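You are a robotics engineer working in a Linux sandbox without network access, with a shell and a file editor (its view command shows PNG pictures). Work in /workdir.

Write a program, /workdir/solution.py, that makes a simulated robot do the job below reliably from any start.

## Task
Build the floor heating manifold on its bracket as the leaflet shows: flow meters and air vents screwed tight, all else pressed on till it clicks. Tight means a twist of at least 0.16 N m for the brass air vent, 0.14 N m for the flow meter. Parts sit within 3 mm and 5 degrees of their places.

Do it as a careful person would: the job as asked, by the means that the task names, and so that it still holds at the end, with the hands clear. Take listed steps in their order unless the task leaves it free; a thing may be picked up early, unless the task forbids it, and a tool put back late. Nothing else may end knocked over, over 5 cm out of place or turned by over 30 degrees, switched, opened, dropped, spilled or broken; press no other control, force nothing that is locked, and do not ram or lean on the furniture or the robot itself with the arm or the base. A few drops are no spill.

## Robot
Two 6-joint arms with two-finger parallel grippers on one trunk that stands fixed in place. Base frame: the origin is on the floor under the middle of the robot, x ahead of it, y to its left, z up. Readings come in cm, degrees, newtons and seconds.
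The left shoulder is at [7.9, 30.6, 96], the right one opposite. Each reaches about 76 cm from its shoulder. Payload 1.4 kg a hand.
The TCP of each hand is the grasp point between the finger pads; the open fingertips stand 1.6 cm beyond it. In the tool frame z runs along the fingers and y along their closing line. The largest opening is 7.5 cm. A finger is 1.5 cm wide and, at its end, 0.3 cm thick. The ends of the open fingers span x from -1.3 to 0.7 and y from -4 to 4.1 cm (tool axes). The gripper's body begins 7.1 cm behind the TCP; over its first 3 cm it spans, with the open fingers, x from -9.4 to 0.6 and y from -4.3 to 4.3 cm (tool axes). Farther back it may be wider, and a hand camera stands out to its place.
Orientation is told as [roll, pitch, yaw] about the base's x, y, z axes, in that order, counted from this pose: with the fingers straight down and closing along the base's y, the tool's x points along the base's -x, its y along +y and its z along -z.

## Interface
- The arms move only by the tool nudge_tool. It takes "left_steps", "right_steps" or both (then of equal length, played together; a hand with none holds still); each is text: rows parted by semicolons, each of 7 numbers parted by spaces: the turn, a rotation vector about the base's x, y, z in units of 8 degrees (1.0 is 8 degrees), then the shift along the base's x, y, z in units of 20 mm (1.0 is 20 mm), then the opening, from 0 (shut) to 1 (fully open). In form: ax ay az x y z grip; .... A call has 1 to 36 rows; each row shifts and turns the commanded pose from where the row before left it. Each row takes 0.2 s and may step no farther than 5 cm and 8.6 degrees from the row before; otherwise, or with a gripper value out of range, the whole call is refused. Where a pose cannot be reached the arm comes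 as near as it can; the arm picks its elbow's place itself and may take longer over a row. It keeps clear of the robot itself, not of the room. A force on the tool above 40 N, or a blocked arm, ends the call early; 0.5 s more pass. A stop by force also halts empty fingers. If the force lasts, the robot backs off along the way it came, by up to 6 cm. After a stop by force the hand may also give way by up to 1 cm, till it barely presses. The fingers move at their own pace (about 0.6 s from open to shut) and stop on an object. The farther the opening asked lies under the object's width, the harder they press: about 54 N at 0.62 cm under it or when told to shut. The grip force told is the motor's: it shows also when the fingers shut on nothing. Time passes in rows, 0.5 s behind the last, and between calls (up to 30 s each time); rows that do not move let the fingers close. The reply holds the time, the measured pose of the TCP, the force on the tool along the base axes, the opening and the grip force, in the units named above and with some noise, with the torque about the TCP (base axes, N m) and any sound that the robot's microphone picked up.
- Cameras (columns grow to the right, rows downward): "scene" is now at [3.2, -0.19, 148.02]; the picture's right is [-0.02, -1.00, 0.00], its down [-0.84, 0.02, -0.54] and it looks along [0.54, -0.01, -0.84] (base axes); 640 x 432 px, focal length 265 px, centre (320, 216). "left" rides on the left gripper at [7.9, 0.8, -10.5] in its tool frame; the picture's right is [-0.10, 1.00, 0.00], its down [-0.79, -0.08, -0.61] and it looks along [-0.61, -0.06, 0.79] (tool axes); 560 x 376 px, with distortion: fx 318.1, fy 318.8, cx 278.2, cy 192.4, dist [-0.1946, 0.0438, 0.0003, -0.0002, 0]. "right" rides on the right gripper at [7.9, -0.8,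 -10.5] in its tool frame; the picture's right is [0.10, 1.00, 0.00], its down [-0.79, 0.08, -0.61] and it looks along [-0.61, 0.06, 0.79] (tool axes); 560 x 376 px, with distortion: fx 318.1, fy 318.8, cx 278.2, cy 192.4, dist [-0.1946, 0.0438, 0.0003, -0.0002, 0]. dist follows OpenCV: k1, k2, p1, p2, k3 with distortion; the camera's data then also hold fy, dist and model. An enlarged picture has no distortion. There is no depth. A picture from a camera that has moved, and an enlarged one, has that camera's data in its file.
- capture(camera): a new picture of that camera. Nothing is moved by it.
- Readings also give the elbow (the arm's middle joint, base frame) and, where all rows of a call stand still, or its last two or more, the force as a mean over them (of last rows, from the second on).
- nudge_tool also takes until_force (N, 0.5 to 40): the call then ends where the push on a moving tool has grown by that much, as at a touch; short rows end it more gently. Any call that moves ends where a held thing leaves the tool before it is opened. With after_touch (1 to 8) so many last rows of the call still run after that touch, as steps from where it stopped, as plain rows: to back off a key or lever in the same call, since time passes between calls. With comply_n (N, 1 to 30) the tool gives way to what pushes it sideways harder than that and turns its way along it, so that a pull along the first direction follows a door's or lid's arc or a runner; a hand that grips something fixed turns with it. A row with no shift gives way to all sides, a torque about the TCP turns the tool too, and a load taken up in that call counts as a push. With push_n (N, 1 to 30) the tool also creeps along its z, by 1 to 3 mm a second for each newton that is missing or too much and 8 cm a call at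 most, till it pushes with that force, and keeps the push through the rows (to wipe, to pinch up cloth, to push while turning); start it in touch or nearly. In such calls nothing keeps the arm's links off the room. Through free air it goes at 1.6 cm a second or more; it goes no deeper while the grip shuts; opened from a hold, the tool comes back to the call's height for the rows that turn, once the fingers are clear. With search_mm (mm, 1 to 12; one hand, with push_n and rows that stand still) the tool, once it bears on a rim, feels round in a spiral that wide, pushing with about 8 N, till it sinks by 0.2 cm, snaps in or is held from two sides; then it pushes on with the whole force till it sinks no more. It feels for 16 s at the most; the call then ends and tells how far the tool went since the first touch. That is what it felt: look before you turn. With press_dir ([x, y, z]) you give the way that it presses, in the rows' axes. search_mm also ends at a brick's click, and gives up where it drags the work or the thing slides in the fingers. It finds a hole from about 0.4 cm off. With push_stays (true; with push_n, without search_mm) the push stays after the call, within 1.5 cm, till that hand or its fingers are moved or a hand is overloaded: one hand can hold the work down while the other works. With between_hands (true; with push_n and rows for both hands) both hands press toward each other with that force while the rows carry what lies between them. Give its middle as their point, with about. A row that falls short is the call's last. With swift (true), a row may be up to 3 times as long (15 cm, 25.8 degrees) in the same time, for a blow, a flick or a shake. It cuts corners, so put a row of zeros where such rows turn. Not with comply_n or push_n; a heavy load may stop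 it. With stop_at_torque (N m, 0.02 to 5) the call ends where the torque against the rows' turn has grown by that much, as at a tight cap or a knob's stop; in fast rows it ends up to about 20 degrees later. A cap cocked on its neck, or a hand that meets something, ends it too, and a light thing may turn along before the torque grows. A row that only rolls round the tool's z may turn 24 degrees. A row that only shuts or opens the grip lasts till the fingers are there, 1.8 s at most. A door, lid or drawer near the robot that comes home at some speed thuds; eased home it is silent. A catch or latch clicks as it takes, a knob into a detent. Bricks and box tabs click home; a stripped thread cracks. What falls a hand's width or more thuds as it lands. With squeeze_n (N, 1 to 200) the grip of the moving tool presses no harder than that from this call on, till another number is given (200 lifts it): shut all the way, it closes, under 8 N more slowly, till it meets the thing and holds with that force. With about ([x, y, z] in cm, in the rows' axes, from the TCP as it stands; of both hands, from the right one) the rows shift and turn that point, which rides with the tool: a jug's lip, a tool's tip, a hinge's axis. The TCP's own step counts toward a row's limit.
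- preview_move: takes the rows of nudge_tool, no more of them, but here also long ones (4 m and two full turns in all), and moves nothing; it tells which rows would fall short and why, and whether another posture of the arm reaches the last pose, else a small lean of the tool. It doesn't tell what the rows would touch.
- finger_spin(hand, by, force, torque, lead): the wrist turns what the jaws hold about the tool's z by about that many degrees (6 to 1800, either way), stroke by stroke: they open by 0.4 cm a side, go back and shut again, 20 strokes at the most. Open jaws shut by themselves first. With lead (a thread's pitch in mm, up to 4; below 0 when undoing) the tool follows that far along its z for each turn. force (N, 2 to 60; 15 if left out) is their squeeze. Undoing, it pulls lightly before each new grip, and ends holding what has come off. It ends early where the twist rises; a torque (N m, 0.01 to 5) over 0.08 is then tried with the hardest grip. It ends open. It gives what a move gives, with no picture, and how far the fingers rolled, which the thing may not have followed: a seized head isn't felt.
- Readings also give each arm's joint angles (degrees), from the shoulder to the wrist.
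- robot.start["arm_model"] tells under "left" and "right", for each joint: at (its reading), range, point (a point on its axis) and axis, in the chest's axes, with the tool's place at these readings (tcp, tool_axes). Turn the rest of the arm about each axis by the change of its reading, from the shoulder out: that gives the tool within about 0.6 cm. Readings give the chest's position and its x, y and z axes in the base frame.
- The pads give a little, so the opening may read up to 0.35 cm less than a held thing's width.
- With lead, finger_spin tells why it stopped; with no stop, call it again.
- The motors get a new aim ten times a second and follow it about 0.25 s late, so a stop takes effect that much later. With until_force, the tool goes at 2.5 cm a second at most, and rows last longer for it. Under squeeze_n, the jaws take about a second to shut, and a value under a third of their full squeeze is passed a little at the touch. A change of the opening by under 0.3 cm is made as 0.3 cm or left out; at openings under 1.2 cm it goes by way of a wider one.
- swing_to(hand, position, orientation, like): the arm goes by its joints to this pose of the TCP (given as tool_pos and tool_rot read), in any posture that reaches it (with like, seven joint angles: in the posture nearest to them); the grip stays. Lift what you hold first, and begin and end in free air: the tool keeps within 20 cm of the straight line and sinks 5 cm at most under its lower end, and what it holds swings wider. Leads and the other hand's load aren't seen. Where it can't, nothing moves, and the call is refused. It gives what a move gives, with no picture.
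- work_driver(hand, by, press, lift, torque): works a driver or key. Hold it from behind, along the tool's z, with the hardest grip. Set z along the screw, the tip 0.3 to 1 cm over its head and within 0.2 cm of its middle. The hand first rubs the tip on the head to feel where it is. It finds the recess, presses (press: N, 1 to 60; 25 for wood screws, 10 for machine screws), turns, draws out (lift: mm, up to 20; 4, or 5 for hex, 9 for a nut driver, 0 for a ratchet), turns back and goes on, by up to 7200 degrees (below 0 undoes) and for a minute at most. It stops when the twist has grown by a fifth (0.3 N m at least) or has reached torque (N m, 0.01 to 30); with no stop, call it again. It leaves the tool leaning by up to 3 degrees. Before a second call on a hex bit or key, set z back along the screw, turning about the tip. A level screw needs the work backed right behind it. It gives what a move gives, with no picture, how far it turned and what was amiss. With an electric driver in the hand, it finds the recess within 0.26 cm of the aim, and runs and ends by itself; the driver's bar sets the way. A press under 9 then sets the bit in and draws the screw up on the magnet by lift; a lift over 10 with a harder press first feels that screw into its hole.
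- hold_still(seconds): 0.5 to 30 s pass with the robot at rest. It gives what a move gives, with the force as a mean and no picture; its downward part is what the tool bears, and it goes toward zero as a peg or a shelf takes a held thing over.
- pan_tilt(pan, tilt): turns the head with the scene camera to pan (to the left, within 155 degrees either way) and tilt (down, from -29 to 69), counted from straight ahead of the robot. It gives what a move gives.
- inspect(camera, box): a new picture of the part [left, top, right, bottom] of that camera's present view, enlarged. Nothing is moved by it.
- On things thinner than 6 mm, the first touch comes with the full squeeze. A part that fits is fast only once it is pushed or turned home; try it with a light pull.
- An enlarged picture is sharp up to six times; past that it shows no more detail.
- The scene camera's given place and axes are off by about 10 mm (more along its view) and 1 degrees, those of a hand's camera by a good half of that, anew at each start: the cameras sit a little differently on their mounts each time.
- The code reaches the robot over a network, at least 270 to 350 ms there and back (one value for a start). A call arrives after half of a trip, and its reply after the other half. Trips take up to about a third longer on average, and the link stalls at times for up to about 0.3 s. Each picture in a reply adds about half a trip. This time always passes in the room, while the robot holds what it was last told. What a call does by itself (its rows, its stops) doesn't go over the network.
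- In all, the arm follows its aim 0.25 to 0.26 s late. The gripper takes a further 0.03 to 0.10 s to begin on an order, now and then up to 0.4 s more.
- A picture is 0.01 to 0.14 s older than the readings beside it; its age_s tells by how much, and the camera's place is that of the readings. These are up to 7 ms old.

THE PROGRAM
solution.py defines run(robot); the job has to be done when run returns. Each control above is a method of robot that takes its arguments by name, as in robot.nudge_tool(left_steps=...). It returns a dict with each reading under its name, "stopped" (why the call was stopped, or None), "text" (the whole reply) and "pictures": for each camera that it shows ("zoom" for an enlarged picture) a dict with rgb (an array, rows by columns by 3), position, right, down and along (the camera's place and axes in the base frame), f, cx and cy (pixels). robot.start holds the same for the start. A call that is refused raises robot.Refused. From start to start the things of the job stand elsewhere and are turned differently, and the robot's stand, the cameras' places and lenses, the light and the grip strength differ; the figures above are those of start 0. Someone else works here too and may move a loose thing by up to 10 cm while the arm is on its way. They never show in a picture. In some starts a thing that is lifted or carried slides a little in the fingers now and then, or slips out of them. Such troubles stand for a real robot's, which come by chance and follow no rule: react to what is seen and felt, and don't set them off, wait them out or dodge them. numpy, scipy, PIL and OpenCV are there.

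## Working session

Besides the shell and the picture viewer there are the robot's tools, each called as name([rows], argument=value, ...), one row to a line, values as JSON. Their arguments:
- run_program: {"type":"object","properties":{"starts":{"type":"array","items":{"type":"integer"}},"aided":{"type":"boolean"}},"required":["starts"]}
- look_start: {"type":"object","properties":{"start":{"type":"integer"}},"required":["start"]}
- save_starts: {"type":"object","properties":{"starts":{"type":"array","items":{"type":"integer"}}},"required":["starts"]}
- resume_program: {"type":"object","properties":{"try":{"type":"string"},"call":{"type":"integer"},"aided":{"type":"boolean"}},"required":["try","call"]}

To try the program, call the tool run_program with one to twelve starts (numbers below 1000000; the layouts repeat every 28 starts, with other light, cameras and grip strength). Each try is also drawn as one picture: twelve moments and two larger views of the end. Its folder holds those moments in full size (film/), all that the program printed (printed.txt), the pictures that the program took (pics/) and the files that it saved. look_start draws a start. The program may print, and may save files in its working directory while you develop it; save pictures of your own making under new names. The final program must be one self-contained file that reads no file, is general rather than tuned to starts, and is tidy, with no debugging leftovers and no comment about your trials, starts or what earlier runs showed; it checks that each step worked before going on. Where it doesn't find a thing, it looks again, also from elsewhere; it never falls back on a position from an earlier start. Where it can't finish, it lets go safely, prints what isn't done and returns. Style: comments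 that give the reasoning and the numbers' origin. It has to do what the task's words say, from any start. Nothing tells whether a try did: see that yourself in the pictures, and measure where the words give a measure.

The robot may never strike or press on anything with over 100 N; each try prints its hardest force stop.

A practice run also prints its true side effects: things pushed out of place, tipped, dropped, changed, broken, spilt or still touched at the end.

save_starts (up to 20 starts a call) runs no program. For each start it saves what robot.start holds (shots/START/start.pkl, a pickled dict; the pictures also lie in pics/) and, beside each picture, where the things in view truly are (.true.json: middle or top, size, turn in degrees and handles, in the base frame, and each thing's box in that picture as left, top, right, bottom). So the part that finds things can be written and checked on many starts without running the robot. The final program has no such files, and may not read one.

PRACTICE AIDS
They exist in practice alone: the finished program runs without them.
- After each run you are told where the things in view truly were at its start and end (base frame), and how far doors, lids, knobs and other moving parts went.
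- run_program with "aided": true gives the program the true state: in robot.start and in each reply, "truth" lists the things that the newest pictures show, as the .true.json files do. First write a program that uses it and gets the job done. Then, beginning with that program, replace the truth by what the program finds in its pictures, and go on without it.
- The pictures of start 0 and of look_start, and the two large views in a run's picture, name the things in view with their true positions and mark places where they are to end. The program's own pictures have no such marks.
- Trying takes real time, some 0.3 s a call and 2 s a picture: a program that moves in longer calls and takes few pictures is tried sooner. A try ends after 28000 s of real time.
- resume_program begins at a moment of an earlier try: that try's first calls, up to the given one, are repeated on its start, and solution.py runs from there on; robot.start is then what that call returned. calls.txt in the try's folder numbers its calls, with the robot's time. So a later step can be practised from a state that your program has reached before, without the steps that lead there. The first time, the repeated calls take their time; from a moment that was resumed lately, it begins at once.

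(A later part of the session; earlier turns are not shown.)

```bash
cd /workdir; cat src/00_base.py src/10_shape.py src/20_view.py
```

```text
from collections import namedtuple
from contextlib import suppress
from functools import cache
from itertools import product

import cv2
import numpy as np
from scipy.spatial import ConvexHull, cKDTree
from scipy.spatial.transform import Rotation

UP = np.array([0.0, 0.0, 1.0])
FINGERS_DOWN = np.diag([-1.0, 1.0, -1.0])       # the tool's axes at roll = pitch = yaw = 0


# ---------------------------------------------------------------- poses (4 x 4, cm and degrees)

def rot(vector):
    """The rotation by a rotation vector in degrees."""
    return cv2.Rodrigues(np.radians(np.asarray(vector, float)))[0]


def rotvec(R):
    return np.degrees(Rotation.from_matrix(R).as_rotvec())


def pose(position=(0, 0, 0), R=None):
    T = np.eye(4)
    T[:3, 3] = position
    if R is not None:
        T[:3, :3] = R
    return T


def flat(position, yaw=0.0):
    return pose(position, rot([0, 0, yaw]))


def inv(T):
    return pose(-T[:3, :3].T @ T[:3, 3], T[:3, :3].T)


def carry(T, points):
    return np.asarray(points, float) @ T[:3, :3].T + T[:3, 3]


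def nudged(T, step, about=None):
    """T turned by step[3:] about a point (its own origin if none is given) and shifted by step[:3]."""
    about = T[:3, 3] if about is None else np.asarray(about, float)
    R = rot(step[3:])
    return pose(about - R @ about + step[:3], R) @ T


def lifted(T, height):
    return pose(height * UP) @ T


def gap(goal, T):
    """The step for nudged() that takes T to goal."""
    return np.r_[goal[:3, 3] - T[:3, 3], rotvec(goal[:3, :3] @ T[:3, :3].T)]


def norm(v):
    return float(np.linalg.norm(v))


def unit(v):
    return np.asarray(v, float) / np.linalg.norm(v, axis=-1, keepdims=True)


def yaw_of(T):
    return float(np.degrees(np.arctan2(T[1, 0], T[0, 0])))


def lean_of(T):
    return float(np.degrees(np.arccos(np.clip(T[2, 2], -1, 1))))


def wrap(angle):
    return (angle + 180.0) % 360.0 - 180.0


def attitude(azimuth, tilt):
    """Tool axes with a level closing line, the fingers raised by tilt from straight down toward azimuth."""
    return rot([0, 0, azimuth]) @ rot([0, -tilt, 0]) @ FINGERS_DOWN


# ---------------------------------------------------------------- shapes: visible edges and solid bodies

class Shape:
    """Edges and coloured spots to look for in pictures, and convex solids that hide them and block the hand."""

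    def __init__(self):
        self.lines, self.rings, self.cones, self.rods = [], [], [], []
        self.solids, self.corners, self.spots = [], [], {}

    def solid(self, corners):
        corners = np.asarray(corners, float)
        self.corners.append(corners)
        self.solids.append(np.unique(ConvexHull(corners).equations.round(7), axis=0))

    def outline(self, corners, closed=True):
        corners = np.asarray(corners, float)
        ends = np.roll(corners, -1, axis=0)
        self.lines += list(zip(corners, ends))[:len(corners) - (not closed)]

    def box(self, xs, ys, zs, edges='top sides bottom'):
        level = [[(xs[i], ys[j], z) for i, j in ((0, 0), (0, 1), (1, 1), (1, 0))] for z in zs]
        self.solid(level[0] + level[1])
        if 'bottom' in edges:
            self.outline(level[0])
        if 'top' in edges:
            self.outline(level[1])
        if 'sides' in edges:
            self.lines += [(np.array(a, float), np.array(b, float)) for a, b in zip(*level)]

    def beam(self, size, radius, ys):
        """A square beam along y that stands on z = 0, with its long edges rounded."""
        inner, section = size / 2 - radius, []
        for quarter, (x, z) in enumerate(((1, 1), (-1, 1), (-1, -1), (1, -1))):
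            self.rods.append((x * inner, size / 2 + z * inner, radius, ys))
            section += [(x * inner + radius * np.cos(a), size / 2 + z * inner + radius * np.sin(a))
                        for a in (quarter + np.arange(4) / 3) * np.pi / 2]
        self.solid([(x, y, z) for x, z in section for y in ys])

    def ring(self, radius, z, at=(0, 0)):
        self.rings.append((at[0], at[1], z, radius))

    def paint(self, colour, point, normal=UP):
        self.spots.setdefault(colour, []).append(np.r_[point, normal])

    def paint_round(self, colour, radius, z, normal, at=(0, 0)):
        """Spots all round; normal is given as (outward, upward)."""
        for a in np.arange(12) * np.pi / 6:
            out = np.array([np.cos(a), np.sin(a), 0])
            self.paint(colour, np.r_[at, z] + radius * out, normal[0] * out + normal[1] * UP)

    def lathe(self, profile, at=(0, 0), rings=None):
        """A turned body from (radius, z) pairs; rings names the pairs that show as edges (all if None)."""
        turn = np.arange(20) * np.pi / 10
        for i, (r, z) in enumerate(profile):
            if rings is None or i in rings:
                self.ring(r, z, at)
        for (r0, z0), (r1, z1) in zip(profile, profile[1:]):
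            if z1 > z0:
                self.cones.append((at[0], at[1], z0, r0, z1, r1))
                self.solid([(at[0] + r * np.cos(a), at[1] + r * np.sin(a), z)
                            for r, z in ((r0, z0), (r1, z1)) for a in turn])

    def edges(self, eye, step):
        """Points along all edges as seen from eye, with their tangents and the number of their curve."""
        lines, curves = list(self.lines), []
        for x, y, z0, r0, z1, r1 in self.cones:
            slope = (r1 - r0) / (z1 - z0)
            cosine = (r0 + slope * (eye[2] - z0)) / max(np.hypot(eye[0] - x, eye[1] - y), 1e-6)
            if abs(cosine) < 1 and z1 - z0 > 0.25:
                for side in (-1, 1):
                    a = np.arctan2(eye[1] - y, eye[0] - x) + side * np.arccos(cosine)
                    lines.append([np.array([x + r * np.cos(a), y + r * np.sin(a), z])
                                  for r, z in ((r0, z0), (r1, z1))])
        for (x, z, r, ys), side in product(self.rods, (-1, 1)):
            a = np.arctan2(eye[2] - z, eye[0] - x) + side * np.arccos(r / max(np.hypot(eye[0] - x, eye[2] - z), r))
            lines.append([np.array([x + r * np.cos(a), y, z + r * np.sin(a)]) for y in ys])
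        for a, b in lines:
            n = max(2, int(norm(b - a) / step))
            share = (np.arange(n)[:, None] + 0.5) / n
            curves.append((a + share * (b - a), np.tile(unit(b - a), (n, 1))))
        for x, y, z, r in self.rings:
            n = max(10, int(2 * np.pi * r / step))
            a = np.arctan2(y - eye[1], x - eye[0]) + (np.arange(n) + 0.5) * 2 * np.pi / n
            curves.append((np.c_[x + r * np.cos(a), y + r * np.sin(a), np.full(n, z)],
                           np.c_[-np.sin(a), np.cos(a), np.zeros(n)]))
        return (np.vstack([c[0] for c in curves]), np.vstack([c[1] for c in curves]),
                np.concatenate([np.full(len(c[0]), i) for i, c in enumerate(curves)]))

    def hides(self, points, eye, grow=-0.02):
        """Which points lie behind a solid, seen from eye (all in this shape's frame)."""
        hidden = np.zeros(len(points), bool)
        rays = eye - points
        lengths = np.einsum('ij,ij->i', rays, rays)
        for planes, corners in zip(self.solids, self.corners):
            middle = corners.mean(0)
            share = np.clip(np.einsum('ij,ij->i', middle - points, rays) / lengths, 0, 1)
            reach = np.linalg.norm(corners - middle, axis=1).max() + 2 * abs(grow)
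            near = ~hidden & (np.linalg.norm(points + share[:, None] * rays - middle, axis=1) < reach)
            if near.any():
                outside = points[near] @ planes[:, :3].T + planes[:, 3] - grow
                rate = rays[near] @ planes[:, :3].T
                cut = -outside / np.where(np.abs(rate) < 1e-9, 1e-9, rate)
                enter = np.where(rate <= -1e-9, cut, 0).max(1)
                leave = np.where(rate > -1e-9, cut, 1).min(1)
                hidden[near] = leave > enter
        return hidden

    @cache
    def bounds(self):
        points = np.vstack(self.corners)
        return points.min(0), points.max(0)

    def middle(self):
        return np.mean(self.bounds(), axis=0)

    def large(self):
        return np.ptp(self.bounds(), axis=0).max() > 10

    @cache
    def hull(self):
        """Points on the solids, a centimetre or less apart along their outer edges."""
        points = np.vstack(self.corners)
        outer = points[ConvexHull(points).vertices]
        if not self.large():
            return outer
        return np.vstack([np.linspace(p, p * [1, 0, 1], 16) for p in outer] + [points[::3]])

    def distance(self, points):
        """About how far each point lies outside the solids (negative within)."""
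        return np.min([(points @ planes[:, :3].T + planes[:, 3]).max(1) for planes in self.solids], axis=0)


# ---------------------------------------------------------------- pictures, and fitting shapes to them

class View:
    """One picture with its lens; read is the camera's pose as the robot tells it."""

    def __init__(self, picture):
        self.rgb = np.asarray(picture['rgb'])
        self.height, self.width = self.rgb.shape[:2]
        axes = np.array([picture['right'], picture['down'], picture['along']], float).T
        self.read = pose(picture['position'], Rotation.from_matrix(axes).as_matrix())
        self.focal = np.array([picture['f'], picture.get('fy', picture['f'])], float)
        # The told centre counts from the picture's corner, pixel indices from the first pixel's middle.
        self.centre = np.array([picture['cx'], picture['cy']], float) - 0.5
        self.dist = np.array(picture['dist'], float) if 'dist' in picture else None
        self.smooth = cv2.GaussianBlur(self.rgb.astype(np.float32), (0, 0), 0.8)

    def project(self, points):
        """Pixels of points given in the camera's frame."""
        xy = points[..., :2] / np.maximum(points[..., 2:], 0.1)
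        if self.dist is not None:
            k1, k2, p1, p2, k3 = self.dist
            x, y = xy[..., 0], xy[..., 1]
            r2 = x * x + y * y
            k = 1 + r2 * (k1 + r2 * (k2 + r2 * k3))
            xy = np.stack([x * k + 2 * p1 * x * y + p2 * (r2 + 2 * x * x),
                           y * k + p1 * (r2 + 2 * y * y) + 2 * p2 * x * y], -1)
        return xy * self.focal + self.centre

    def rays(self, pixels):
        """Directions in the camera's frame through these pixels."""
        xy = (np.asarray(pixels, float).reshape(-1, 2) - self.centre) / self.focal
        if self.dist is not None:
            xy = cv2.undistortPoints(xy[:, None], np.eye(3), self.dist)[:, 0]
        return np.c_[xy, np.ones(len(xy))]

    def box_round(self, point, width):
        """The part of the picture that is about so many cm wide round a point in the camera's frame."""
        whole = np.array([self.width, self.height])
        size = whole * min(width * self.focal[0] / point[2] / self.width, 1)
        corner = np.clip(self.project(point) - size / 2, 0, whole - size)
        return [int(v) for v in (*corner, *(corner + size))]

    def grain(self, blur):
        """At each pixel the direction of the edge there (cosine and sine of twice its angle), faded where weak."""
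        image = cv2.GaussianBlur(self.smooth, (0, 0), blur)
        level = image.mean(2, keepdims=True) + 25
        gx, gy = (cv2.Sobel(image, cv2.CV_32F, *d, scale=0.125) / level for d in ((1, 0), (0, 1)))
        power = (gx * gx + gy * gy).sum(2) + (0.06 / blur) ** 2
        return np.dstack([(gx * gx - gy * gy).sum(2) / power, 2 * (gx * gy).sum(2) / power]).astype(np.float32)

    def inside(self, pixels, margin=2):
        return np.all((pixels > margin) & (pixels < np.array([self.width, self.height]) - 1 - margin), axis=-1)

    def sample(self, image, pixels):
        pixels = np.asarray(pixels, np.float32)
        return cv2.remap(image, pixels[..., 0], pixels[..., 1], cv2.INTER_LINEAR,
                         borderMode=cv2.BORDER_REPLICATE)


class Trace:
    """The edge points of one shape that a view can see."""

    def __init__(self, view, shape, in_camera, covers=(), spacing=4.0):
        """in_camera is the shape's pose in the camera's frame; covers holds (shape, such a pose, margin)."""
        self.view = view
        eye = inv(in_camera)[:3, 3]
        middle = np.vstack(shape.corners).mean(0)
        points, tangents, curve = shape.edges(eye, spacing * norm(eye - middle) / view.focal[0])
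        seen = carry(in_camera, points)
        keep = (seen[:, 2] > 2) & view.inside(view.project(seen), 3)
        keep[keep] = ~shape.hides(points[keep], eye)
        for cover, cover_pose, margin in covers:
            back = inv(cover_pose)
            keep[keep] = ~cover.hides(carry(back, seen[keep]), back[:3, 3], margin)
        self.points, self.tangents, self.curve = points[keep], tangents[keep], curve[keep]
        # Where edges crowd together, as on circles seen from the side, they share one vote.
        pixels = self.pixels(in_camera)
        self.votes = 1 / cKDTree(pixels).query_ball_point(pixels, 0.7 * spacing, return_length=True)

    def __len__(self):
        return len(self.points)

    def pixels(self, in_camera):
        return self.view.project(carry(in_camera, self.points))

    def normals(self, in_camera):
        along = self.view.project(carry(in_camera, self.points + 0.01 * self.tangents)) - self.pixels(in_camera)
        return unit(along[:, ::-1] * [1, -1] + 1e-12)

    def snap(self, in_camera, reach):
        """For each point the nearest clear edge across its curve: pixel, normal and a weight from 0 to 1."""
        pixels, normals = self.pixels(in_camera), self.normals(in_camera)
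        offsets = np.arange(-reach - 1.5, reach + 1.6, 0.5)
        across = pixels[:, None] + offsets[None, :, None] * normals[:, None]
        along = normals[:, None, ::-1] * [1, -1]
        colour = sum(self.view.sample(self.view.smooth, across + s * along) for s in (-1.3, 0, 1.3)) / 3
        # Neighbours on one curve share their evidence, which lifts faint edges out of the grain.
        shared = colour.copy()
        close = (np.diff(self.curve) == 0) & (np.linalg.norm(np.diff(pixels, axis=0), axis=1) < 8)
        both = np.r_[False, close] & np.r_[close, False]
        shared[both] = (np.roll(colour, 1, 0)[both] + 2 * colour[both] + np.roll(colour, -1, 0)[both]) / 4
        # Contrast relative to brightness, so that dark and bright edges count alike.
        slope = (shared[:, 2:] - shared[:, :-2]) / (shared[:, 1:-1].mean(2, keepdims=True) + 25)
        strength = np.linalg.norm(slope, axis=2)
        offsets = offsets[2:-2]
        left, middle, right = strength[:, :-2], strength[:, 1:-1], strength[:, 2:]
        merit = np.where((middle >= left) & (middle > right), middle / (middle + 0.08), 0)
        best = np.argmax(merit * np.exp(-0.7 * (offsets / reach) ** 2), axis=1)
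        rows = np.arange(len(best))
        a, b, c = left[rows, best], middle[rows, best], right[rows, best]
        shift = offsets[best] + 0.5 * np.clip(0.5 * (a - c) / np.minimum(a - 2 * b + c, -1e-9), -0.5, 0.5)
        weight = np.where(merit[rows, best] > 0, b * b / (b * b + 0.035 ** 2), 0)
        return pixels + shift[:, None] * normals, normals, weight


class Sight:
    """A shape expected in a view; place(x) gives its pose in the camera's frame for the unknowns x."""

    def __init__(self, view, shape, place, covers=()):
        self.view, self.shape, self.place, self.covers = view, shape, place, covers

    def trace(self, x, spacing=4.0):
        covers = self.covers(x) if callable(self.covers) else self.covers
        return Trace(self.view, self.shape, self.place(x), covers, spacing)

    def slopes(self, trace, x, sigma):
        """The trace's pixels, and how they move for one sigma of each unknown."""
        pixels = trace.pixels(self.place(x))
        moved = [trace.pixels(self.place(x + 1e-3 * step)) for step in np.diag(sigma)]
        return pixels, (np.stack(moved, -1) - pixels[..., None]) / 1e-3


class Fit:
    """The unknowns x (zero give or take sigma) that lay the sights' edges on those of the pictures."""

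    def __init__(self, sights, sigma, search=True):
        self.sights, self.sigma = sights, np.asarray(sigma, float)
        starts, reach = self.search() if search else ([np.zeros(len(sigma))], 5.0)
        tried = [self.refine(x, [reach, 0.7 * reach, 0.5 * reach]) for x in starts] if len(starts) > 1 else []
        x = max(tried, key=lambda t: t[1] - 0.004 * norm(t[0] / self.sigma) ** 2)[0] if tried else starts[0]
        reaches = [r for r in (reach, 0.7 * reach) if r > 4 and not tried] + [4, 3, 2.5, 2, 2]
        self.x, self.support, self.count, self.cov = self.refine(x, reaches)

    def search(self, span=2.6, budget=40000):
        """Scores a grid over the prior, finest where the edges move most; gives its best distinct peaks."""
        zero = np.zeros(len(self.sigma))
        traces = [(sight, sight.trace(zero)) for sight in self.sights]
        thin = max(1, sum(trace.votes.sum() for _, trace in traces) / 160)
        terms = []
        for sight, trace in traces:
            if len(trace):
                pixels, slopes = sight.slopes(trace, zero, self.sigma)
                some = np.unique(np.cumsum(trace.votes) // thin, return_index=True)[1]
                terms.append((sight.view, pixels[some], slopes[some], trace.normals(sight.place(zero))[some]))
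        if not terms:
            return [zero], 5.0
        across = np.vstack([np.einsum('ni,nik->nk', normals, slopes) for _, _, slopes, normals in terms])
        power, axes = np.linalg.eigh(across.T @ across / len(across))
        swing, pitch = np.sqrt(np.maximum(power, 1e-9)), 1.5
        while np.prod(2 * np.floor(span * swing / pitch + 0.5) + 1) > budget:
            pitch *= 1.1
        ticks = [np.arange(-n, n + 1) * pitch / s for s, n in zip(swing, np.floor(span * swing / pitch + 0.5))]
        grid = np.stack(np.meshgrid(*ticks, indexing='ij'), -1).reshape(-1, len(swing))
        grid = grid[np.linalg.norm(grid, axis=1) < span + 1.0]
        units = (grid @ axes.T).astype(np.float32)
        score = np.zeros(len(grid))
        for view, pixels, slopes, normals in terms:
            field = view.grain(max(1.0, 0.8 * pitch))
            nx, ny = normals.T
            along = np.c_[nx * nx - ny * ny, 2 * nx * ny].astype(np.float32).ravel()
            for i in range(0, len(grid), 8000):
                at = (units[i:i + 8000] @ slopes.reshape(-1, len(swing)).T.astype(np.float32)
                      + pixels.ravel().astype(np.float32)).reshape(-1, len(pixels), 2)
                score[i:i + 8000] += cv2.remap(field, at, None, cv2.INTER_NEAREST).reshape(len(at), -1) @ along
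        score = score / len(across) - 0.003 * (grid ** 2).sum(1)
        starts, best = [], score.max()
        while len(starts) < 4 and score.max() >= best - 0.3 * abs(best):
            k = np.argmax(score)
            starts.append(units[k] * self.sigma)
            score[np.linalg.norm((grid - grid[k]) * swing, axis=1) < 2.2 * pitch] = -np.inf
        return starts, max(5.0, 2.2 * pitch)

    def refine(self, x, reaches):
        """Gauss-Newton on snapped edges; also gives the share of the edges found, their number and x's covariance."""
        x = np.array(x, float)
        for turn, reach in enumerate(reaches):
            if turn % 3 == 0:
                traces = [(sight, sight.trace(x)) for sight in self.sights]
            rows, misses, weights, votes, noise = [np.zeros((0, len(x)))], [[]], [[]], [[]], [[]]
            for sight, trace in traces:
                if len(trace):
                    in_camera = sight.place(x)
                    found, normals, weight = trace.snap(in_camera, reach)
                    pixels, slopes = sight.slopes(trace, x, self.sigma)
                    rows.append(np.einsum('ni,nik->nk', normals, slopes))
                    misses.append(np.einsum('ni,ni->n', normals, found - pixels))
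                    weights.append(weight * trace.votes)
                    votes.append(trace.votes)
                    # The models are good to about 0.3 mm, which is more pixels the closer the view.
                    noise.append(np.hypot(0.8, 0.03 * sight.view.focal[0] / carry(in_camera, trace.points)[:, 2]))
            rows, misses, weights, votes, noise = np.vstack(rows), *map(np.concatenate, (misses, weights, votes, noise))
            step = np.zeros(len(x))
            for _ in range(3):
                trust = weights / (1 + ((misses - rows @ step) / (0.5 * reach)) ** 2) ** 2 / noise ** 2
                information = rows.T @ (rows * trust[:, None]) + np.eye(len(x))
                step = np.linalg.solve(information, rows.T @ (trust * misses) - x / self.sigma)
            x = x + step * self.sigma
        hits = weights * np.exp(-0.5 * ((misses - rows @ step) / np.maximum(1.0, 0.4 * noise)) ** 2)
        return x, hits.sum() / max(votes.sum(), 1), len(hits), np.linalg.inv(information) * np.outer(self.sigma, self.sigma)
```

```bash
cd /workdir; cat src/25_models.py src/28_find.py src/30_chain.py
```

```text
# ---------------------------------------------------------------- the kit and the hands, measured from enlarged pictures

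TABLE = 74.0                                    # the table's top
REACH = (25.0, -75.0), (77.0, 75.0)             # the corners of the area on it that the arms can work in
BOARD = 1.2                                     # the thickness of the bracket's board
BLOCK = 2.2                                     # the height of the drilled block with the small parts
RAILS = {'blue': (0.0, 0.0, 4.5), 'red': (10.0, 0.0, 8.5)}      # each rail's middle, on the bracket
PORTS = (5.5, 0.0, -5.5)                        # the three circuits along a bar, from the left
POCKET, VENT_PORT = 11.8, -11.8                 # the thermometer's and the vent's places along a bar
BODY = 3.2                                      # a bar's body is this square


def bracket_shape():
    """Origin on the table under the blue rail's middle, x toward the red rail."""
    shape = Shape()
    shape.box((-4.5, 14.5), (-16, 16), (0, BOARD), 'top')
    for x in (-3, 13):
        for y in (-14.5, 14.5):
            shape.ring(0.38, BOARD, (x, y))
    for colour, (x, _, z) in RAILS.items():
        shape.box((x - 2, x + 2), (-9.4, 9.4), (z - 0.36, z), 'top bottom')
        for y in PORTS:
            shape.ring(1.04, z, (x, y))
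        for ys in ((7.8, 9.4), (-7.8, -9.4)):
            shape.box((x - 1.96, x + 1.96), ys, (BOARD, z - 0.36), 'sides bottom')
            for side in (-1, 1):
                clip = [[(x + side * a, y, z + b) for a, b in ((1.67, 0), (1.67, 1.7), (1.93, 2.2), (2.05, 2.2), (2.05, 0))]
                        for y in ys]
                shape.solid(clip[0] + clip[1])
                shape.paint(colour, (x + side * 1.86 - 0.2, np.mean(ys), z + 1.2), (-1, 0, 0))
                for face in clip:
                    shape.outline(face, closed=False)
                for i in (0, 3, 4):
                    shape.outline([clip[0][i], clip[1][i]], closed=False)
    return shape


def bar_shape(colour):
    """Origin under the body's middle, y toward the big nut."""
    shape, half = Shape(), BODY / 2
    shape.beam(BODY, 0.5, (-13.5, 13.5))
    for y in (-9.0, -8.2, 8.2, 9.0):
        shape.outline([(-half + 0.5, y, BODY), (half - 0.5, y, BODY)], closed=False)
        for x in (-half, half):
            shape.outline([(x, y, 0.5), (x, y, BODY - 0.5)], closed=False)
    for y in (-8.6, 8.6):
        for x in (-0.8, 0.8):
            shape.paint(colour, (x, y, BODY))
    for y in PORTS + (VENT_PORT,):
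        shape.paint_round('brass', 1.0, BODY + (1.6 if colour == 'blue' and y in PORTS else 0.9), (0, 1), (0, y))
    shape.paint_round('brass', 0.82, BODY + 1.3, (1, 0), (0, POCKET))
    for y in (14.5, 15.0, 15.5):
        for x in (-1, -0.5, 0.5, 1):
            shape.paint('brass', (x, y, half + 1.76 - 0.577 * abs(x)))
    for y in (VENT_PORT,) + (PORTS if colour == 'red' else ()):
        shape.lathe([(1.28, BODY), (1.28, BODY + 0.82), (1.2, BODY + 0.9)], (0, y))
        shape.ring(0.9, BODY + 0.9, (0, y))
    for y in PORTS if colour == 'blue' else ():
        shape.lathe([(1.65, BODY + 0.25), (1.65, BODY + 0.45), (1.33, BODY + 0.45), (1.33, BODY + 1.45), (1.21, BODY + 1.6)],
                    (0, y), rings=(3, 4))
    for y in PORTS:
        shape.lathe([(0.75, -1.8), (0.91, -1.63), (0.91, 0)], (0, y), rings=(1,))
    shape.lathe([(0.81, BODY), (0.81, BODY + 2.1)], (0, POCKET))
    shape.ring(0.5, BODY + 2.1, (0, POCKET))
    nut = [[(1.75 * np.sin(a), y, half + 1.75 * np.cos(a)) for a in np.arange(6) * np.pi / 3] for y in (13.9, 16.15)]
    shape.solid(nut[0] + nut[1])
    for face in nut:
        shape.outline(face)
    for edge in zip(*nut):
        shape.outline(edge, closed=False)
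    return shape


def turned_shape(profile, rings, colours, marks=()):
    """A small part from (radius, height above its foot) pairs. Of these, rings show as edges; marks are further
    circles on it. colours holds (colour, radius, height, normal) of bands of spots, its main colour first."""
    shape = Shape()
    shape.lathe(profile, rings=rings)
    for radius, z in marks:
        shape.ring(radius, z)
    for band in colours:
        shape.paint_round(*band)
    return shape


def dial_shape(colour):
    return turned_shape([(0.3, 0), (0.3, 2.0), (2.0, 2.0), (2.0, 3.1), (1.85, 3.3)], (0, 2, 3, 4),
                        [(colour, 2.0, 2.6, SIDE), (colour, 1.2, 2.0, UNDER), ('white', 1.3, 3.3, TOP)], [(1.68, 3.3)])


def slab_shape(length, width, bottom, top):
    shape = Shape()
    shape.box((-length / 2, length / 2), (-width / 2, width / 2), (bottom, top))
    return shape


SIDE, TOP, UNDER = (1, 0), (0, 1), (0, -1)
SHAPES = {
    'bracket': bracket_shape(),
    'table': slab_shape(200, 200, -50, 0),
    'block': slab_shape(17.5, 18, 0, BLOCK),
    'rest': slab_shape(15, 22, 0, 2.6),
    'blue bar': bar_shape('blue'),
    'red bar': bar_shape('red'),
    'flow meter': turned_shape(
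        [(0.75, 0), (0.75, 0.8), (1.27, 0.8), (1.27, 2.48), (1.18, 2.6), (0.8, 2.6), (0.8, 6.3), (0.68, 6.4)],
        (0, 2, 3, 4, 5, 7), [('black', 1.27, 1.3, SIDE), ('black', 1.27, 2.1, SIDE), ('black', 1.05, 2.6, TOP),
                             ('grey', 0.8, 4.5, SIDE), ('grey', 0.8, 5.7, SIDE)]),
    'air vent': turned_shape(
        [(0.75, 0), (0.75, 0.8), (1.2, 0.8), (1.2, 1.8), (1.62, 1.8), (1.62, 4.8), (1.44, 5.0), (0.37, 5.0), (0.37, 5.8)],
        (0, 4, 5, 6, 7, 8), [('brass', 1.62, 2.3, SIDE), ('brass', 1.62, 3.3, SIDE), ('brass', 1.62, 4.3, SIDE),
                             ('brass', 1.1, 5.0, TOP)]),
    'collar': turned_shape([(1.6, 0), (1.6, 1.77)], (0, 1),
                           [('red', 1.6, 0.5, SIDE), ('red', 1.22, 1.8, TOP), ('red', 1.45, 0, UNDER)], [(0.83, 1.8)]),
    'valve head': turned_shape(
        [(1.95, 0), (1.95, 1.29), (2.0, 1.29), (2.0, 4.78), (1.8, 4.98), (1.04, 4.98), (1.04, 5.4)], (0, 2, 3, 4, 5, 6),
        [('white', 2.0, 2.5, SIDE), ('white', 2.0, 4.0, SIDE), ('white', 1.5, 5.0, TOP), ('blue', 0.6, 5.4, TOP)]),
    'blue thermometer': dial_shape('blue'),
    'red thermometer': dial_shape('red'),
}


def finger_shape(width):
    """Both fingers in the tool's frame at this opening, with the edges that the hand's camera sees."""
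    shape = Shape()
    for side in (-1, 1):
        def at(points):
            return [(x, side * (width / 2 + y), z) for x, y, z in points]
        shape.outline(at([(0.58, 0.223, 1.45), (0.58, 0.7, -1.19), (0.607, 2.24, -4.95)]), closed=False)
        shape.outline(at([(0.607, 2.26, -5.25), (0.607, 2.26, -6.2)]), closed=False)
        shape.outline(at([(-0.69, 0, 1.45), (-2.05, 0.03, 0), (-4.11, 0.17, -2.3)]), closed=False)
        shape.outline(at([(0.48, 0.02, 1.6), (0.48, 0.18, 1.6)]), closed=False)
        tip = [(0.5, 0, 1.6), (0.5, 0.2, 1.6), (-0.55, 0, 1.6), (-0.55, 0.2, 1.6)]
        middle = [(0.55, 0, -1.19), (0.55, 0.66, -1.19), (-3.1, 0.1, -1.19), (-3.1, 0.3, -1.19)]
        root = [(0.55, 0, -4.95), (0.55, 2.2, -4.95), (-8.0, 0.3, -4.6), (-8.0, 1.0, -4.6)]
        end = [(x, y, -7.1) for x in (0.55, -9.4) for y in (0, 2.2)]
        for a, b in ((tip, middle), (middle, root), (root, end)):
            shape.solid(at(a + b))
    return shape


def camera_mount(side):
    """The hand camera's pose in the tool's frame, as the robot's description gives it."""
    s = 1 if side == 'left' else -1
    axes = np.array([[-0.10 * s, 0.995, 0], [-0.787, -0.079 * s, -0.612], [-0.609, -0.061 * s, 0.791]]).T
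    return pose([7.93, 0.8 * s, -10.5], Rotation.from_matrix(axes).as_matrix())


# ---------------------------------------------------------------- finding things by colour, then by their edges

def colour_maps(view, cast):
    """How much each pixel looks like each colour, from 0 to 1. cast is the camera's mean colour over the room."""
    def above(value, softness):
        return 1 / (1 + np.exp(np.clip(-value / softness, -30, 30)))

    logs = np.log((view.smooth + 4) / (cast / cast.mean()).astype(np.float32))
    red, green, blue = logs.transpose(2, 0, 1)
    chroma, light = logs.max(2) - logs.min(2), logs.max(2)
    around = cv2.medianBlur(np.clip(40 * light, 0, 255).astype(np.uint8), 91) / np.float32(40)
    return {'red': above(red - np.maximum(green, blue) - 0.5, 0.08),
            'blue': above(blue - red - 0.6, 0.07) * above(blue - green - 0.25, 0.05),
            'brass': above(green - blue - 0.5, 0.08) * above(red - green + 0.05, 0.04) * above(0.5 - red + green, 0.06),
            'white': above(light - np.median(light) - 0.15, 0.1) * above(0.35 - chroma, 0.05),
            'grey': above(light - around + 0.35, 0.1) * above(0.3 - chroma, 0.05),
            'black': above(around - light - 0.45, 0.1) * above(0.4 - chroma, 0.06)}


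def silhouette(view, camera, things):
    """1 where these things show in the picture and 0 elsewhere; a board, on which others may lie, is left out."""
    mask = np.zeros((view.height, view.width), np.float32)
    for thing in things:
        for corners in thing.shape.corners[thing.name == 'bracket':]:
            pixels = view.project(carry(inv(camera) @ thing.pose, corners))
            cv2.fillConvexPoly(mask, cv2.convexHull(pixels.round().astype(np.int32)), 1)
    return cv2.dilate(mask, np.ones((5, 5)))


def colour_scores(view, camera, maps, shape, T, shifts):
    """How well the picture's colours fit the shape at pose T, for each of these shifts of it."""
    eye = carry(inv(T), camera[:3, 3] - shifts.mean(0))
    moved = (shifts @ camera[:3, :3]).astype(np.float32)[:, None]

    def mean(colour, points):
        pixels = view.project(carry(inv(camera) @ T, points).astype(np.float32) + moved)
        return (view.sample(maps[colour], pixels) * view.inside(pixels)).mean(1)

    scores = []
    for colour, spots in shape.spots.items():
        points, normals = np.array(spots)[:, :3], np.array(spots)[:, 3:]
        facing = np.einsum('ij,ij->i', normals, unit(eye - points)) > 0.3
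        facing[facing] = ~shape.hides((points + 0.05 * normals)[facing], eye)
        if facing.any():
            scores.append(mean(colour, points[facing]))
    # A small part's main colour must end at its outline, which tells it from larger patches of that colour.
    corners = np.vstack(shape.corners)
    if not shape.large():
        axes = np.linalg.svd((eye - corners.mean(0))[None])[2][1:]
        ways = np.array([[np.cos(a), np.sin(a)] for a in np.arange(12) * np.pi / 6]) @ axes
        scores[0] = scores[0] * (1 - mean(next(iter(shape.spots)), corners[np.argmax(ways @ corners.T, 1)] + 0.6 * ways))
    return np.prod(scores, axis=0) ** (1 / len(scores))


def refit(view, camera, shape, T, sigma, covers=()):
    """Fits the shape's edges to the picture from pose T on; gives the new pose and the fit."""
    fit = Fit([Sight(view, shape, lambda x: inv(camera) @ nudged(T, x), covers)], np.maximum(sigma, 1e-3))
    return nudged(T, fit.x), fit


def scan(view, camera, maps, shape, rests, count):
    """Up to count best places of a shape in the picture, as (merit, pose). rests are ways it may lie, at x = y = 0."""
    pitch = 0.7 if shape.large() else 0.35
    rays = view.rays([(u, v) for u in (0, view.width) for v in (0, view.height)]) @ camera[:3, :3].T
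    corners = camera[:2, 3] + rays[:, :2] * ((TABLE - camera[2, 3]) / rays[:, 2:])
    xs, ys = map(np.arange, np.maximum(corners.min(0), REACH[0]), np.minimum(corners.max(0), REACH[1]), (pitch, pitch))
    shifts = np.array([(x, y, 0) for y in ys for x in xs])
    scores = np.hstack([[colour_scores(view, camera, maps, shape, rest, strip) for rest in rests]
                        for strip in np.array_split(shifts, len(shifts) // 8000 + 1)])
    best, found = scores.max(0), []
    while len(found) < count and best.max() > 0.2:
        k = np.argmax(best)
        T = nudged(rests[np.argmax(scores[:, k])], np.r_[shifts[k], 0, 0, 0])
        T, fit = refit(view, camera, shape, T, [pitch, pitch, 0.1, 0.3, 0.3, 3])
        found.append((fit.support * colour_scores(view, camera, maps, shape, T, np.zeros((1, 3)))[0], T))
        best[np.linalg.norm(shifts - shifts[k], axis=1) < 2.5] = 0
    return sorted(found, key=lambda f: -f[0])


# ---------------------------------------------------------------- an arm's joints

def turn_about(axis, a, b):
    """The angle that turns a onto b about the axis."""
    return np.degrees(np.arctan2(axis @ np.cross(a, b), a @ b - (axis @ a) * (axis @ b)))


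class Chain:
    """The six joints of one arm as robot.start's arm_model tells them: swivel, three pitches, wrist yaw, roll."""

    def __init__(self, model, chest):
        moving = self.moving = [i for i, axis in enumerate(model['axis']) if norm(axis) > 0.5]
        self.rest = np.array(model['at'])[moving]
        self.limits = np.array(model['range'])[moving]
        self.points = np.array(model['point'])[moving] + chest
        self.axes = unit(np.array(model['axis'])[moving])
        axes = Rotation.from_matrix(np.array(model['tool_axes']).T).as_matrix()
        self.tool = pose(np.array(model['tcp']) + chest, axes)
        # The axes of the last two joints meet in the wrist's centre.
        self.wrist = self.points[5] + self.axes[5] * (self.axes[5] @ (self.points[4] - self.points[5]))

    def frames(self, q):
        """The tool's pose, and a point on each joint's axis with that axis."""
        R, shift, points, axes = np.eye(3), np.zeros(3), [], []
        for point, axis, angle in zip(self.points, self.axes, q - self.rest):
            points.append(R @ point + shift)
            axes.append(R @ axis)
            R = R @ rot(axis * angle)
            shift = points[-1] - R @ point
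        return pose(shift, R) @ self.tool, np.array(points), np.array(axes)

    def forward(self, q):
        return self.frames(q)[0]

    def levers(self, q, point):
        """For each joint, how a point that rides on the tool moves (cm) and turns as the joint turns a radian."""
        _, points, axes = self.frames(q)
        return np.hstack([np.cross(axes, point - points), axes])

    def inverse(self, T):
        """The joint angles for a pose of the tool, with the elbow up; None if it is too far off."""
        (base, shoulder, elbow, hinge), (swivel, pitch, yaw, roll) = self.points[:4], self.axes[[0, 1, 4, 5]]
        motion = T @ inv(self.tool)
        q0 = turn_about(swivel, self.wrist - base, carry(motion, self.wrist) - base)
        motion = nudged(motion, np.r_[0, 0, 0, -q0 * swivel], base)
        new_roll = motion[:3, :3] @ roll
        new_yaw = unit(np.cross(pitch, new_roll)) * np.sign(yaw @ np.cross(pitch, roll))
        total = turn_about(pitch, yaw, new_yaw)
        R = rot(total * pitch)
        q4 = turn_about(new_yaw, R @ roll, new_roll)
        q5 = turn_about(new_roll, new_yaw, motion[:3, :3] @ yaw)
        span = carry(motion, self.wrist) + R @ (hinge - self.wrist) - shoulder
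        upper, fore = elbow - shoulder, hinge - elbow
        cosine = (span @ span - upper @ upper - fore @ fore) / (2 * norm(upper) * norm(fore))
        if abs(cosine) > 1:
            return None
        q2 = np.degrees(np.arccos(cosine)) - turn_about(pitch, upper, fore)
        q1 = turn_about(pitch, upper + rot(q2 * pitch) @ fore, span)
        q = self.rest + [q0, q1, q2, total - q1 - q2, q4, q5]
        middle = self.limits.mean(1)
        return middle + wrap(q - middle)
```

```bash
cd /workdir; cat src/40_arm.py src/45_plan.py
```

```text
# ---------------------------------------------------------------- moving an arm, and knowing where it truly is

OPENING = 7.5                                   # the gripper's largest opening
DRAG = np.array([0.08, 0.35, 0.15, 0.6, 0.55, 0.55])    # degrees that friction keeps each joint behind its aim
STIFFNESS = np.array([230, 330, 310, 11.8, 10, 10])     # N m per radian with which each joint seeks its aim
DROOP = np.array([0, -0.012, 0, -0.04, 0, 0])   # degrees that the hand's weight bends a joint, per cm of lever
FLEX = np.array([0, 2, 2, 50, 50, 0]) * 1e-4    # the same for a load, per N cm
# What may differ between the read and the true pose, as standard deviations: the joints' zeros, their droop,
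# the arm's stand, the hand on its wrist, and a rest that holds only near the posture where it was seen.
ERRORS = np.r_[0.7, 0.7, 0.7, 2.0, 2.0, 2.0, 0, 0.01, 0.01, 0.02, 0.02, 0,
               1.2, 1.2, 0.3, 0.4, 0.4, 1.0, 0.05, 0.05, 0.05, 0.2, 0.2, 0.2, 0.07, 0.07, 0.05, 0.15, 0.15, 0.15]


class Trouble(Exception):
    """A step did not go as meant; the text says what was seen."""


class Arm:
    """One arm with its hand and camera. Poses given to and by it are true ones, as far as its pictures have told."""

    def __init__(self, robot, side):
        self.robot, self.side, self.reply = robot, side, robot.start
        self.chain = Chain(robot.start['arm_model'][side], np.array(robot.start['chest position']))
        self.aim = self.goal = self.joints()
        self.bias, self.way = np.zeros(6), np.zeros(6)
        self.opening, self.squeeze = min(self.width(), OPENING), 200
        self.first_view = View(robot.start['pictures'][side])
        self.told_mount = inv(self.chain.forward(self.aim)) @ self.first_view.read
        self.mount = camera_mount(side)
        self.held, self.hold = None, None      # the thing in the fingers, and its pose in the tool's frame
        self.heard = ''                         # the sounds during its moves, since this was last cleared
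        self.load = 0.0                         # the weight that hangs on the fingers (N)
        self.errors, self.cov, self.seen_at = np.zeros(len(ERRORS)), np.diag(ERRORS ** 2), self.aim

    # ---- readings

    def joints(self):
        """The joint angles, which are read to 0.1 degree, refined by the TCP, which is read to 0.1 mm."""
        q = np.array(self.reply[self.side + '_joint angles'])[self.chain.moving]
        at = self.chain.forward(q)[:3, 3]
        return q + np.degrees(np.linalg.pinv(self.chain.levers(q, at)[:, :3].T)
                              @ (self.reply[self.side + '_tool_pos'] - at))

    def width(self):
        return self.reply[self.side + '_gripper_width']

    def force(self):
        return np.array(self.reply.get(self.side + '_mean force', self.reply[self.side + '_force']))

    def twist(self, point):
        """The torque on the tool (N m) about the upright through this point."""
        lever = (self.here()[:3, 3] - point) / 100
        return self.reply[self.side + '_torque'][2] + np.cross(lever, self.force())[2]

    def listen(self, reply):
        self.heard += ' '.join(line for line in reply['text'].split('\n') if line.startswith('heard'))
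        return reply

    def clicked(self):
        return 'snap' in self.heard or 'click' in self.heard

    def here(self):
        return self.pose_at(self.joints())

    # ---- the true pose: a Kalman filter over ERRORS, fed by pictures of things that stand fixed

    def fading(self, q):
        """How much of each error carries over from the last picture's posture to q."""
        return np.r_[np.ones(len(ERRORS) - 6), np.full(6, np.exp(-norm(q - self.seen_at) / 60))]

    def pose_at(self, q, errors=None):
        zeros, droop, stand, wrist, rest = (self.errors * self.fading(q) if errors is None else errors).reshape(5, 6)
        T, points, axes = self.chain.frames(q)
        levers = np.cross(axes, carry(T, [-3, 0, -13]) - points)[:, 2]      # of the hand's centre of mass
        bend = (DROOP + droop) * levers - self.load * FLEX * np.cross(axes, T[:3, 3] - points)[:, 2]
        T = nudged(self.chain.forward(q + zeros + bend), stand, (55, 0, 80))
        return nudged(T @ nudged(np.eye(4), wrist), rest)

    def joints_for(self, T, rounds=3):
        """The joint readings at which the tool truly is at T; None if out of reach."""
        read = T
        for _ in range(rounds):
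            q = self.chain.inverse(read)
            if q is None:
                return None
            read = nudged(read, gap(T, self.pose_at(q)))
        return self.chain.inverse(read)

    def outlook(self, q):
        """The errors carried over to q, their covariance, and how the pose depends on them."""
        fading = self.fading(q)
        errors = self.errors * fading
        cov = self.cov * np.outer(fading, fading) + np.diag(ERRORS ** 2 * (1 - fading ** 2))
        T = self.pose_at(q, errors)
        slopes = np.array([gap(self.pose_at(q, errors + step), T) for step in 1e-3 * np.eye(len(errors))]).T / 1e-3
        return errors, cov, slopes

    def doubt(self, q):
        """The standard deviations of the true pose at q."""
        _, cov, slopes = self.outlook(q)
        return np.sqrt(np.diag(slopes @ cov @ slopes.T))

    def learn(self, q, T, noise):
        """Takes in that the tool was seen at T, with this covariance, when the joints read q."""
        errors, cov, slopes = self.outlook(q)
        gain = cov @ slopes.T @ np.linalg.inv(slopes @ cov @ slopes.T + noise)
        self.errors = errors + gain @ gap(T, self.pose_at(q, errors))
        self.cov, self.seen_at = cov - gain @ slopes @ cov, q

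    def look(self, thing=None):
        """A picture of the hand's camera, enlarged round a thing if one is given, and the joint readings at it."""
        if thing:
            seen = carry(inv(self.here() @ self.mount) @ thing.pose, thing.shape.middle())
            box = self.first_view.box_round(seen, 1.5 * (np.ptp(thing.shape.bounds(), axis=0).max() + 2))
            picture = self.listen(self.robot.inspect(camera=self.side, box=box))['pictures']['zoom']
        else:
            picture = self.listen(self.robot.capture(camera=self.side))['pictures'][self.side]
        view = View(picture)
        return view, self.chain.inverse(view.read @ inv(self.told_mount))

    # ---- moving

    def send(self, aims, rest=0, **options):
        """Commands these joint angles, a row each, and then so many rows of rest."""
        rows, T = [], self.chain.forward(self.aim)
        for aim in aims:
            step = gap(self.chain.forward(aim), T)
            parts = int(max(norm(step[:3]) / 4.9, norm(step[3:]) / 8.5)) + 1       # a row's limits
            rows += [np.r_[step[3:] / 8, step[:3] / 2] / parts] * parts
            self.aim, T = aim, self.chain.forward(aim)
        rows = [' '.join('%.5f' % v for v in (*row, self.opening / OPENING)) for row in rows + [np.zeros(6)] * rest]
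        for i in range(0, len(rows), 36):
            self.reply = self.listen(self.robot.nudge_tool(**{self.side + '_steps': ';'.join(rows[i:i + 36])},
                                                           squeeze_n=self.squeeze, **options))
            if self.reply['stopped']:
                # After a stop the command is where the tool is.
                self.aim = self.goal = self.joints()
                self.bias, self.way = np.zeros(6), np.zeros(6)
                raise Trouble('%s arm %s' % (self.side, self.reply['stopped']))

    def follow(self, path, push=(0, 0, 0), rest=2, **options):
        """Leads the joints along path, aiming ahead by their drag, and by what makes the tool push (N) at the end."""
        aims = []
        for q in path:
            self.way = np.clip(self.way + (q - self.goal) / 0.04, -1, 1)
            self.goal = q
            aims.append(q + self.bias + DRAG * self.way + self.strain(q, self.load * UP + push))
        self.send(aims, rest, **options)

    def strain(self, q, force):
        """How far beyond q the joints must aim for the fingertips to exert this force (N)."""
        levers = self.chain.levers(q, carry(self.chain.forward(q), [0, 0, 1]))[:, :3] / 100
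        return np.degrees(levers @ force / STIFFNESS)

    def paced(self, path_at, pace):
        """Rows along a path given from 0 to 1, with at most pace cm or twice that in degrees, easing in and out."""
        marks = [self.chain.forward(path_at(s)) for s in np.linspace(0, 1, 5)]
        length = sum(max(norm(step[:3]), norm(step[3:]) / 2) for step in map(gap, marks[1:], marks))
        count = int(1.4 * length / pace) + 1
        share = np.arange(1, count + 1) / count
        return [path_at(s) for s in share - 0.4 * np.sin(2 * np.pi * share) / (2 * np.pi)]

    def within_reach(self, T):
        q = self.joints_for(T)
        if q is None or np.any(q < self.chain.limits[:, 0]) or np.any(q > self.chain.limits[:, 1]):
            raise Trouble('%s arm cannot reach %s' % (self.side, T[:3, 3].round(1)))
        return q

    def straight(self, goal, pace=2.0, start=None):
        """Joint angles for rows along the straight line to the goal."""
        start = self.pose_at(self.goal) if start is None else start
        step = gap(goal, start)
        return self.paced(lambda s: self.within_reach(nudged(start, s * step)), pace)

    def toward(self, goal, pace=2.0):
        """The same, but only as far as the arm reaches."""
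        start = self.pose_at(self.goal)
        for share in (1, 0.75, 0.5, 0.25):
            with suppress(Trouble):
                return self.straight(nudged(start, share * gap(goal, start)), pace)
        return []

    def swing(self, q, pace=4.0, start=None):
        """Joint angles for rows that turn all joints evenly to q."""
        start = self.goal if start is None else start
        return self.paced(lambda s: start + s * (q - start), pace)

    def move(self, path, rest=2):
        """Follows a path through free air. About half of what the joints then lack is sag, and is aimed off."""
        self.follow(path, rest=rest)
        if rest:
            q = self.joints()
            self.bias, self.goal = self.bias + 0.45 * (self.goal - q), q

    def hand(self, opening, squeeze=200):
        self.opening, self.squeeze = opening, squeeze
        self.send([], rest=1)


# ---------------------------------------------------------------- choosing how to hold the hand, and ways through the room

TOE = np.array([0.5, 0.0, 1.6])                 # the fingertips' lowest corner when the hand is tilted


# A way to hold a part: how high over its foot the toe goes, how far past its axis, the part's width there,
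# and the squeeze in N (200 is the gripper's full force, which push fits need; the meter's tube is only carried).
Grip = namedtuple('Grip', 'toe past width squeeze', defaults=[200])
GRIPS = {
    'blue bar': [Grip(BODY + 0.6, 0.2, 2.66)],  # by the middle boss, above its hexagon: the body is out of reach
    'red bar': [Grip(BODY + 0.15, 0.2, 2.56)],
    'flow meter': [Grip(1.15, 0.3, 2.54, 26), Grip(3.0, 0.5, 1.6, 20), Grip(4.3, 0.5, 1.6, 20)],
    'air vent': [Grip(2.1, 0.5, 3.24, 21), Grip(3.2, 0.4, 3.24, 21)],
    'collar': [Grip(0.3, 0.3, 3.2)],
    'valve head': [Grip(1.8, 0.6, 4.0), Grip(3.0, 0.5, 4.0)],
    'blue thermometer': [Grip(2.25, 0.15, 4.0)],
    'red thermometer': [Grip(2.25, 0.15, 4.0)],
}
SPARE = 1.4                                     # the fingers open this much wider than the part
TILTS, AZIMUTHS = np.arange(20, 76, 5), np.arange(-120, 121, 7.5)


class Thing:
    """Something on the table. It is fixed once it is known to stay where it is."""

    def __init__(self, name, T, fixed=False):
        self.name, self.pose, self.fixed = name, T, fixed
        self.level = True                       # it stands on something level whose height is known
        self.started = False                    # its thread has caught

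    def stands_in(self, seat):
        return norm((self.pose - seat)[:2, 3]) < 1 and -1 < (self.pose - seat)[2, 3] < 6

    @property
    def shape(self):
        return SHAPES[self.name]


def chain_of(*corners, step=0.8):
    """Points along the lines from each corner to the next."""
    corners = np.array(corners, float)
    return np.vstack([np.linspace(a, b, int(norm(b - a) / step) + 2) for a, b in zip(corners, corners[1:])])


def hand_points(arm, width):
    """Points on the hand in the tool's frame: those of the fingers, and those of its body and camera."""
    finger = np.vstack([chain_of((0.58, 0, -7), (0.58, 0, 1.6), (-0.6, 0, 1.6), (-2.05, 0, 0), (-4.1, 0.2, -2.3), step=0.5),
                        chain_of((0.58, 0.22, 1.6), (0.58, 0.7, -1.2), (0.6, 2.25, -5), (0.6, 2.25, -7), step=0.5)])
    finger[:, 1] += width / 2
    # The camera is a cube of 2.2 cm on a stalk; it is kept clear both where it is said to be and where it seems to be.
    cube = list(product((-1.2, 0, 1.2), (-1.2, 0, 1.2), (-2.3, -1.1, 0.1)))
    body = [chain_of((0.7, -4.5, z), (0.7, 4.5, z), step=1.5) for z in (-7, -10)] + [chain_of((0, 0, -11), (8, 0, -11))]
    body += [carry(mount, cube) for mount in (arm.mount, camera_mount(arm.side))]
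    return np.vstack([finger, finger * [1, -1, 1]]), np.vstack(body)


def room(points, things, far=3.0):
    """How far these points stay from the things, if that is less than far."""
    least = far
    for thing in things:
        local, (low, high) = carry(inv(thing.pose), points), thing.shape.bounds()
        near = np.all((local > low - least) & (local < high + least), axis=1) if least > 0 else []
        if np.any(near):
            least = min(least, thing.shape.distance(local[near]).min())
    return least


def grip_pose(foot, grip, azimuth, tilt):
    """The tool's pose on a part with this foot; the azimuth counts from the part's x."""
    R = attitude(azimuth, tilt)
    return foot @ pose(rot([0, 0, azimuth]) @ [grip.past, 0, grip.toe] - R @ TOE, R)


def ease(arm, T):
    """The least angle by which the joints stay within their useful ranges at this pose."""
    q = arm.joints_for(T, 1)
    if q is None:
        return -99.0
    limits = arm.chain.limits.copy()
    limits[2, 0] = 25                           # the elbow is straight at 14 degrees
    limits[4] = 10, 170                         # beyond these, the wrist's pitch and roll axes nearly line up
    return float(np.minimum(q - limits[:, 0], limits[:, 1] - q).min())


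def comforts(arm, foot, grip, rise, things, tilts=TILTS, looking=True):
    """For each of TILTS and AZIMUTHS, how well the hand can hold a part with this foot, and up to rise above it:
    1 with all the margins wished for, and 0 if not at all."""
    fingers, body = hand_points(arm, grip.width + SPARE)
    sight = chain_of(arm.mount[:3, 3], TOE, step=1.5)[:-2]
    things = [thing for thing in things if room(foot[None, :3, 3], [thing], 22) < 22]
    table = np.zeros((len(TILTS), len(AZIMUTHS)))
    for i, j in np.ndindex(table.shape):
        T = grip_pose(foot, grip, AZIMUTHS[j], TILTS[i])
        least = ease(arm, lifted(T, rise)) / 20 if TILTS[i] in tilts else 0
        if least > 0:
            least = min(least, ease(arm, T) / 20, (room(carry(T, body), things) - 0.3) / 1.5)
        if least > 0:                           # the toe is meant to come close to what the part stands on
            least = min(least, (room(carry(T, fingers) + 0.4 * UP, things) - 0.2) / 0.4)
        if least > 0 and looking:
            least = min(least, max(0.15, 0.3 + room(carry(T, sight), things)))
        table[i, j] = np.clip(least, 0, 1)
    return table
```

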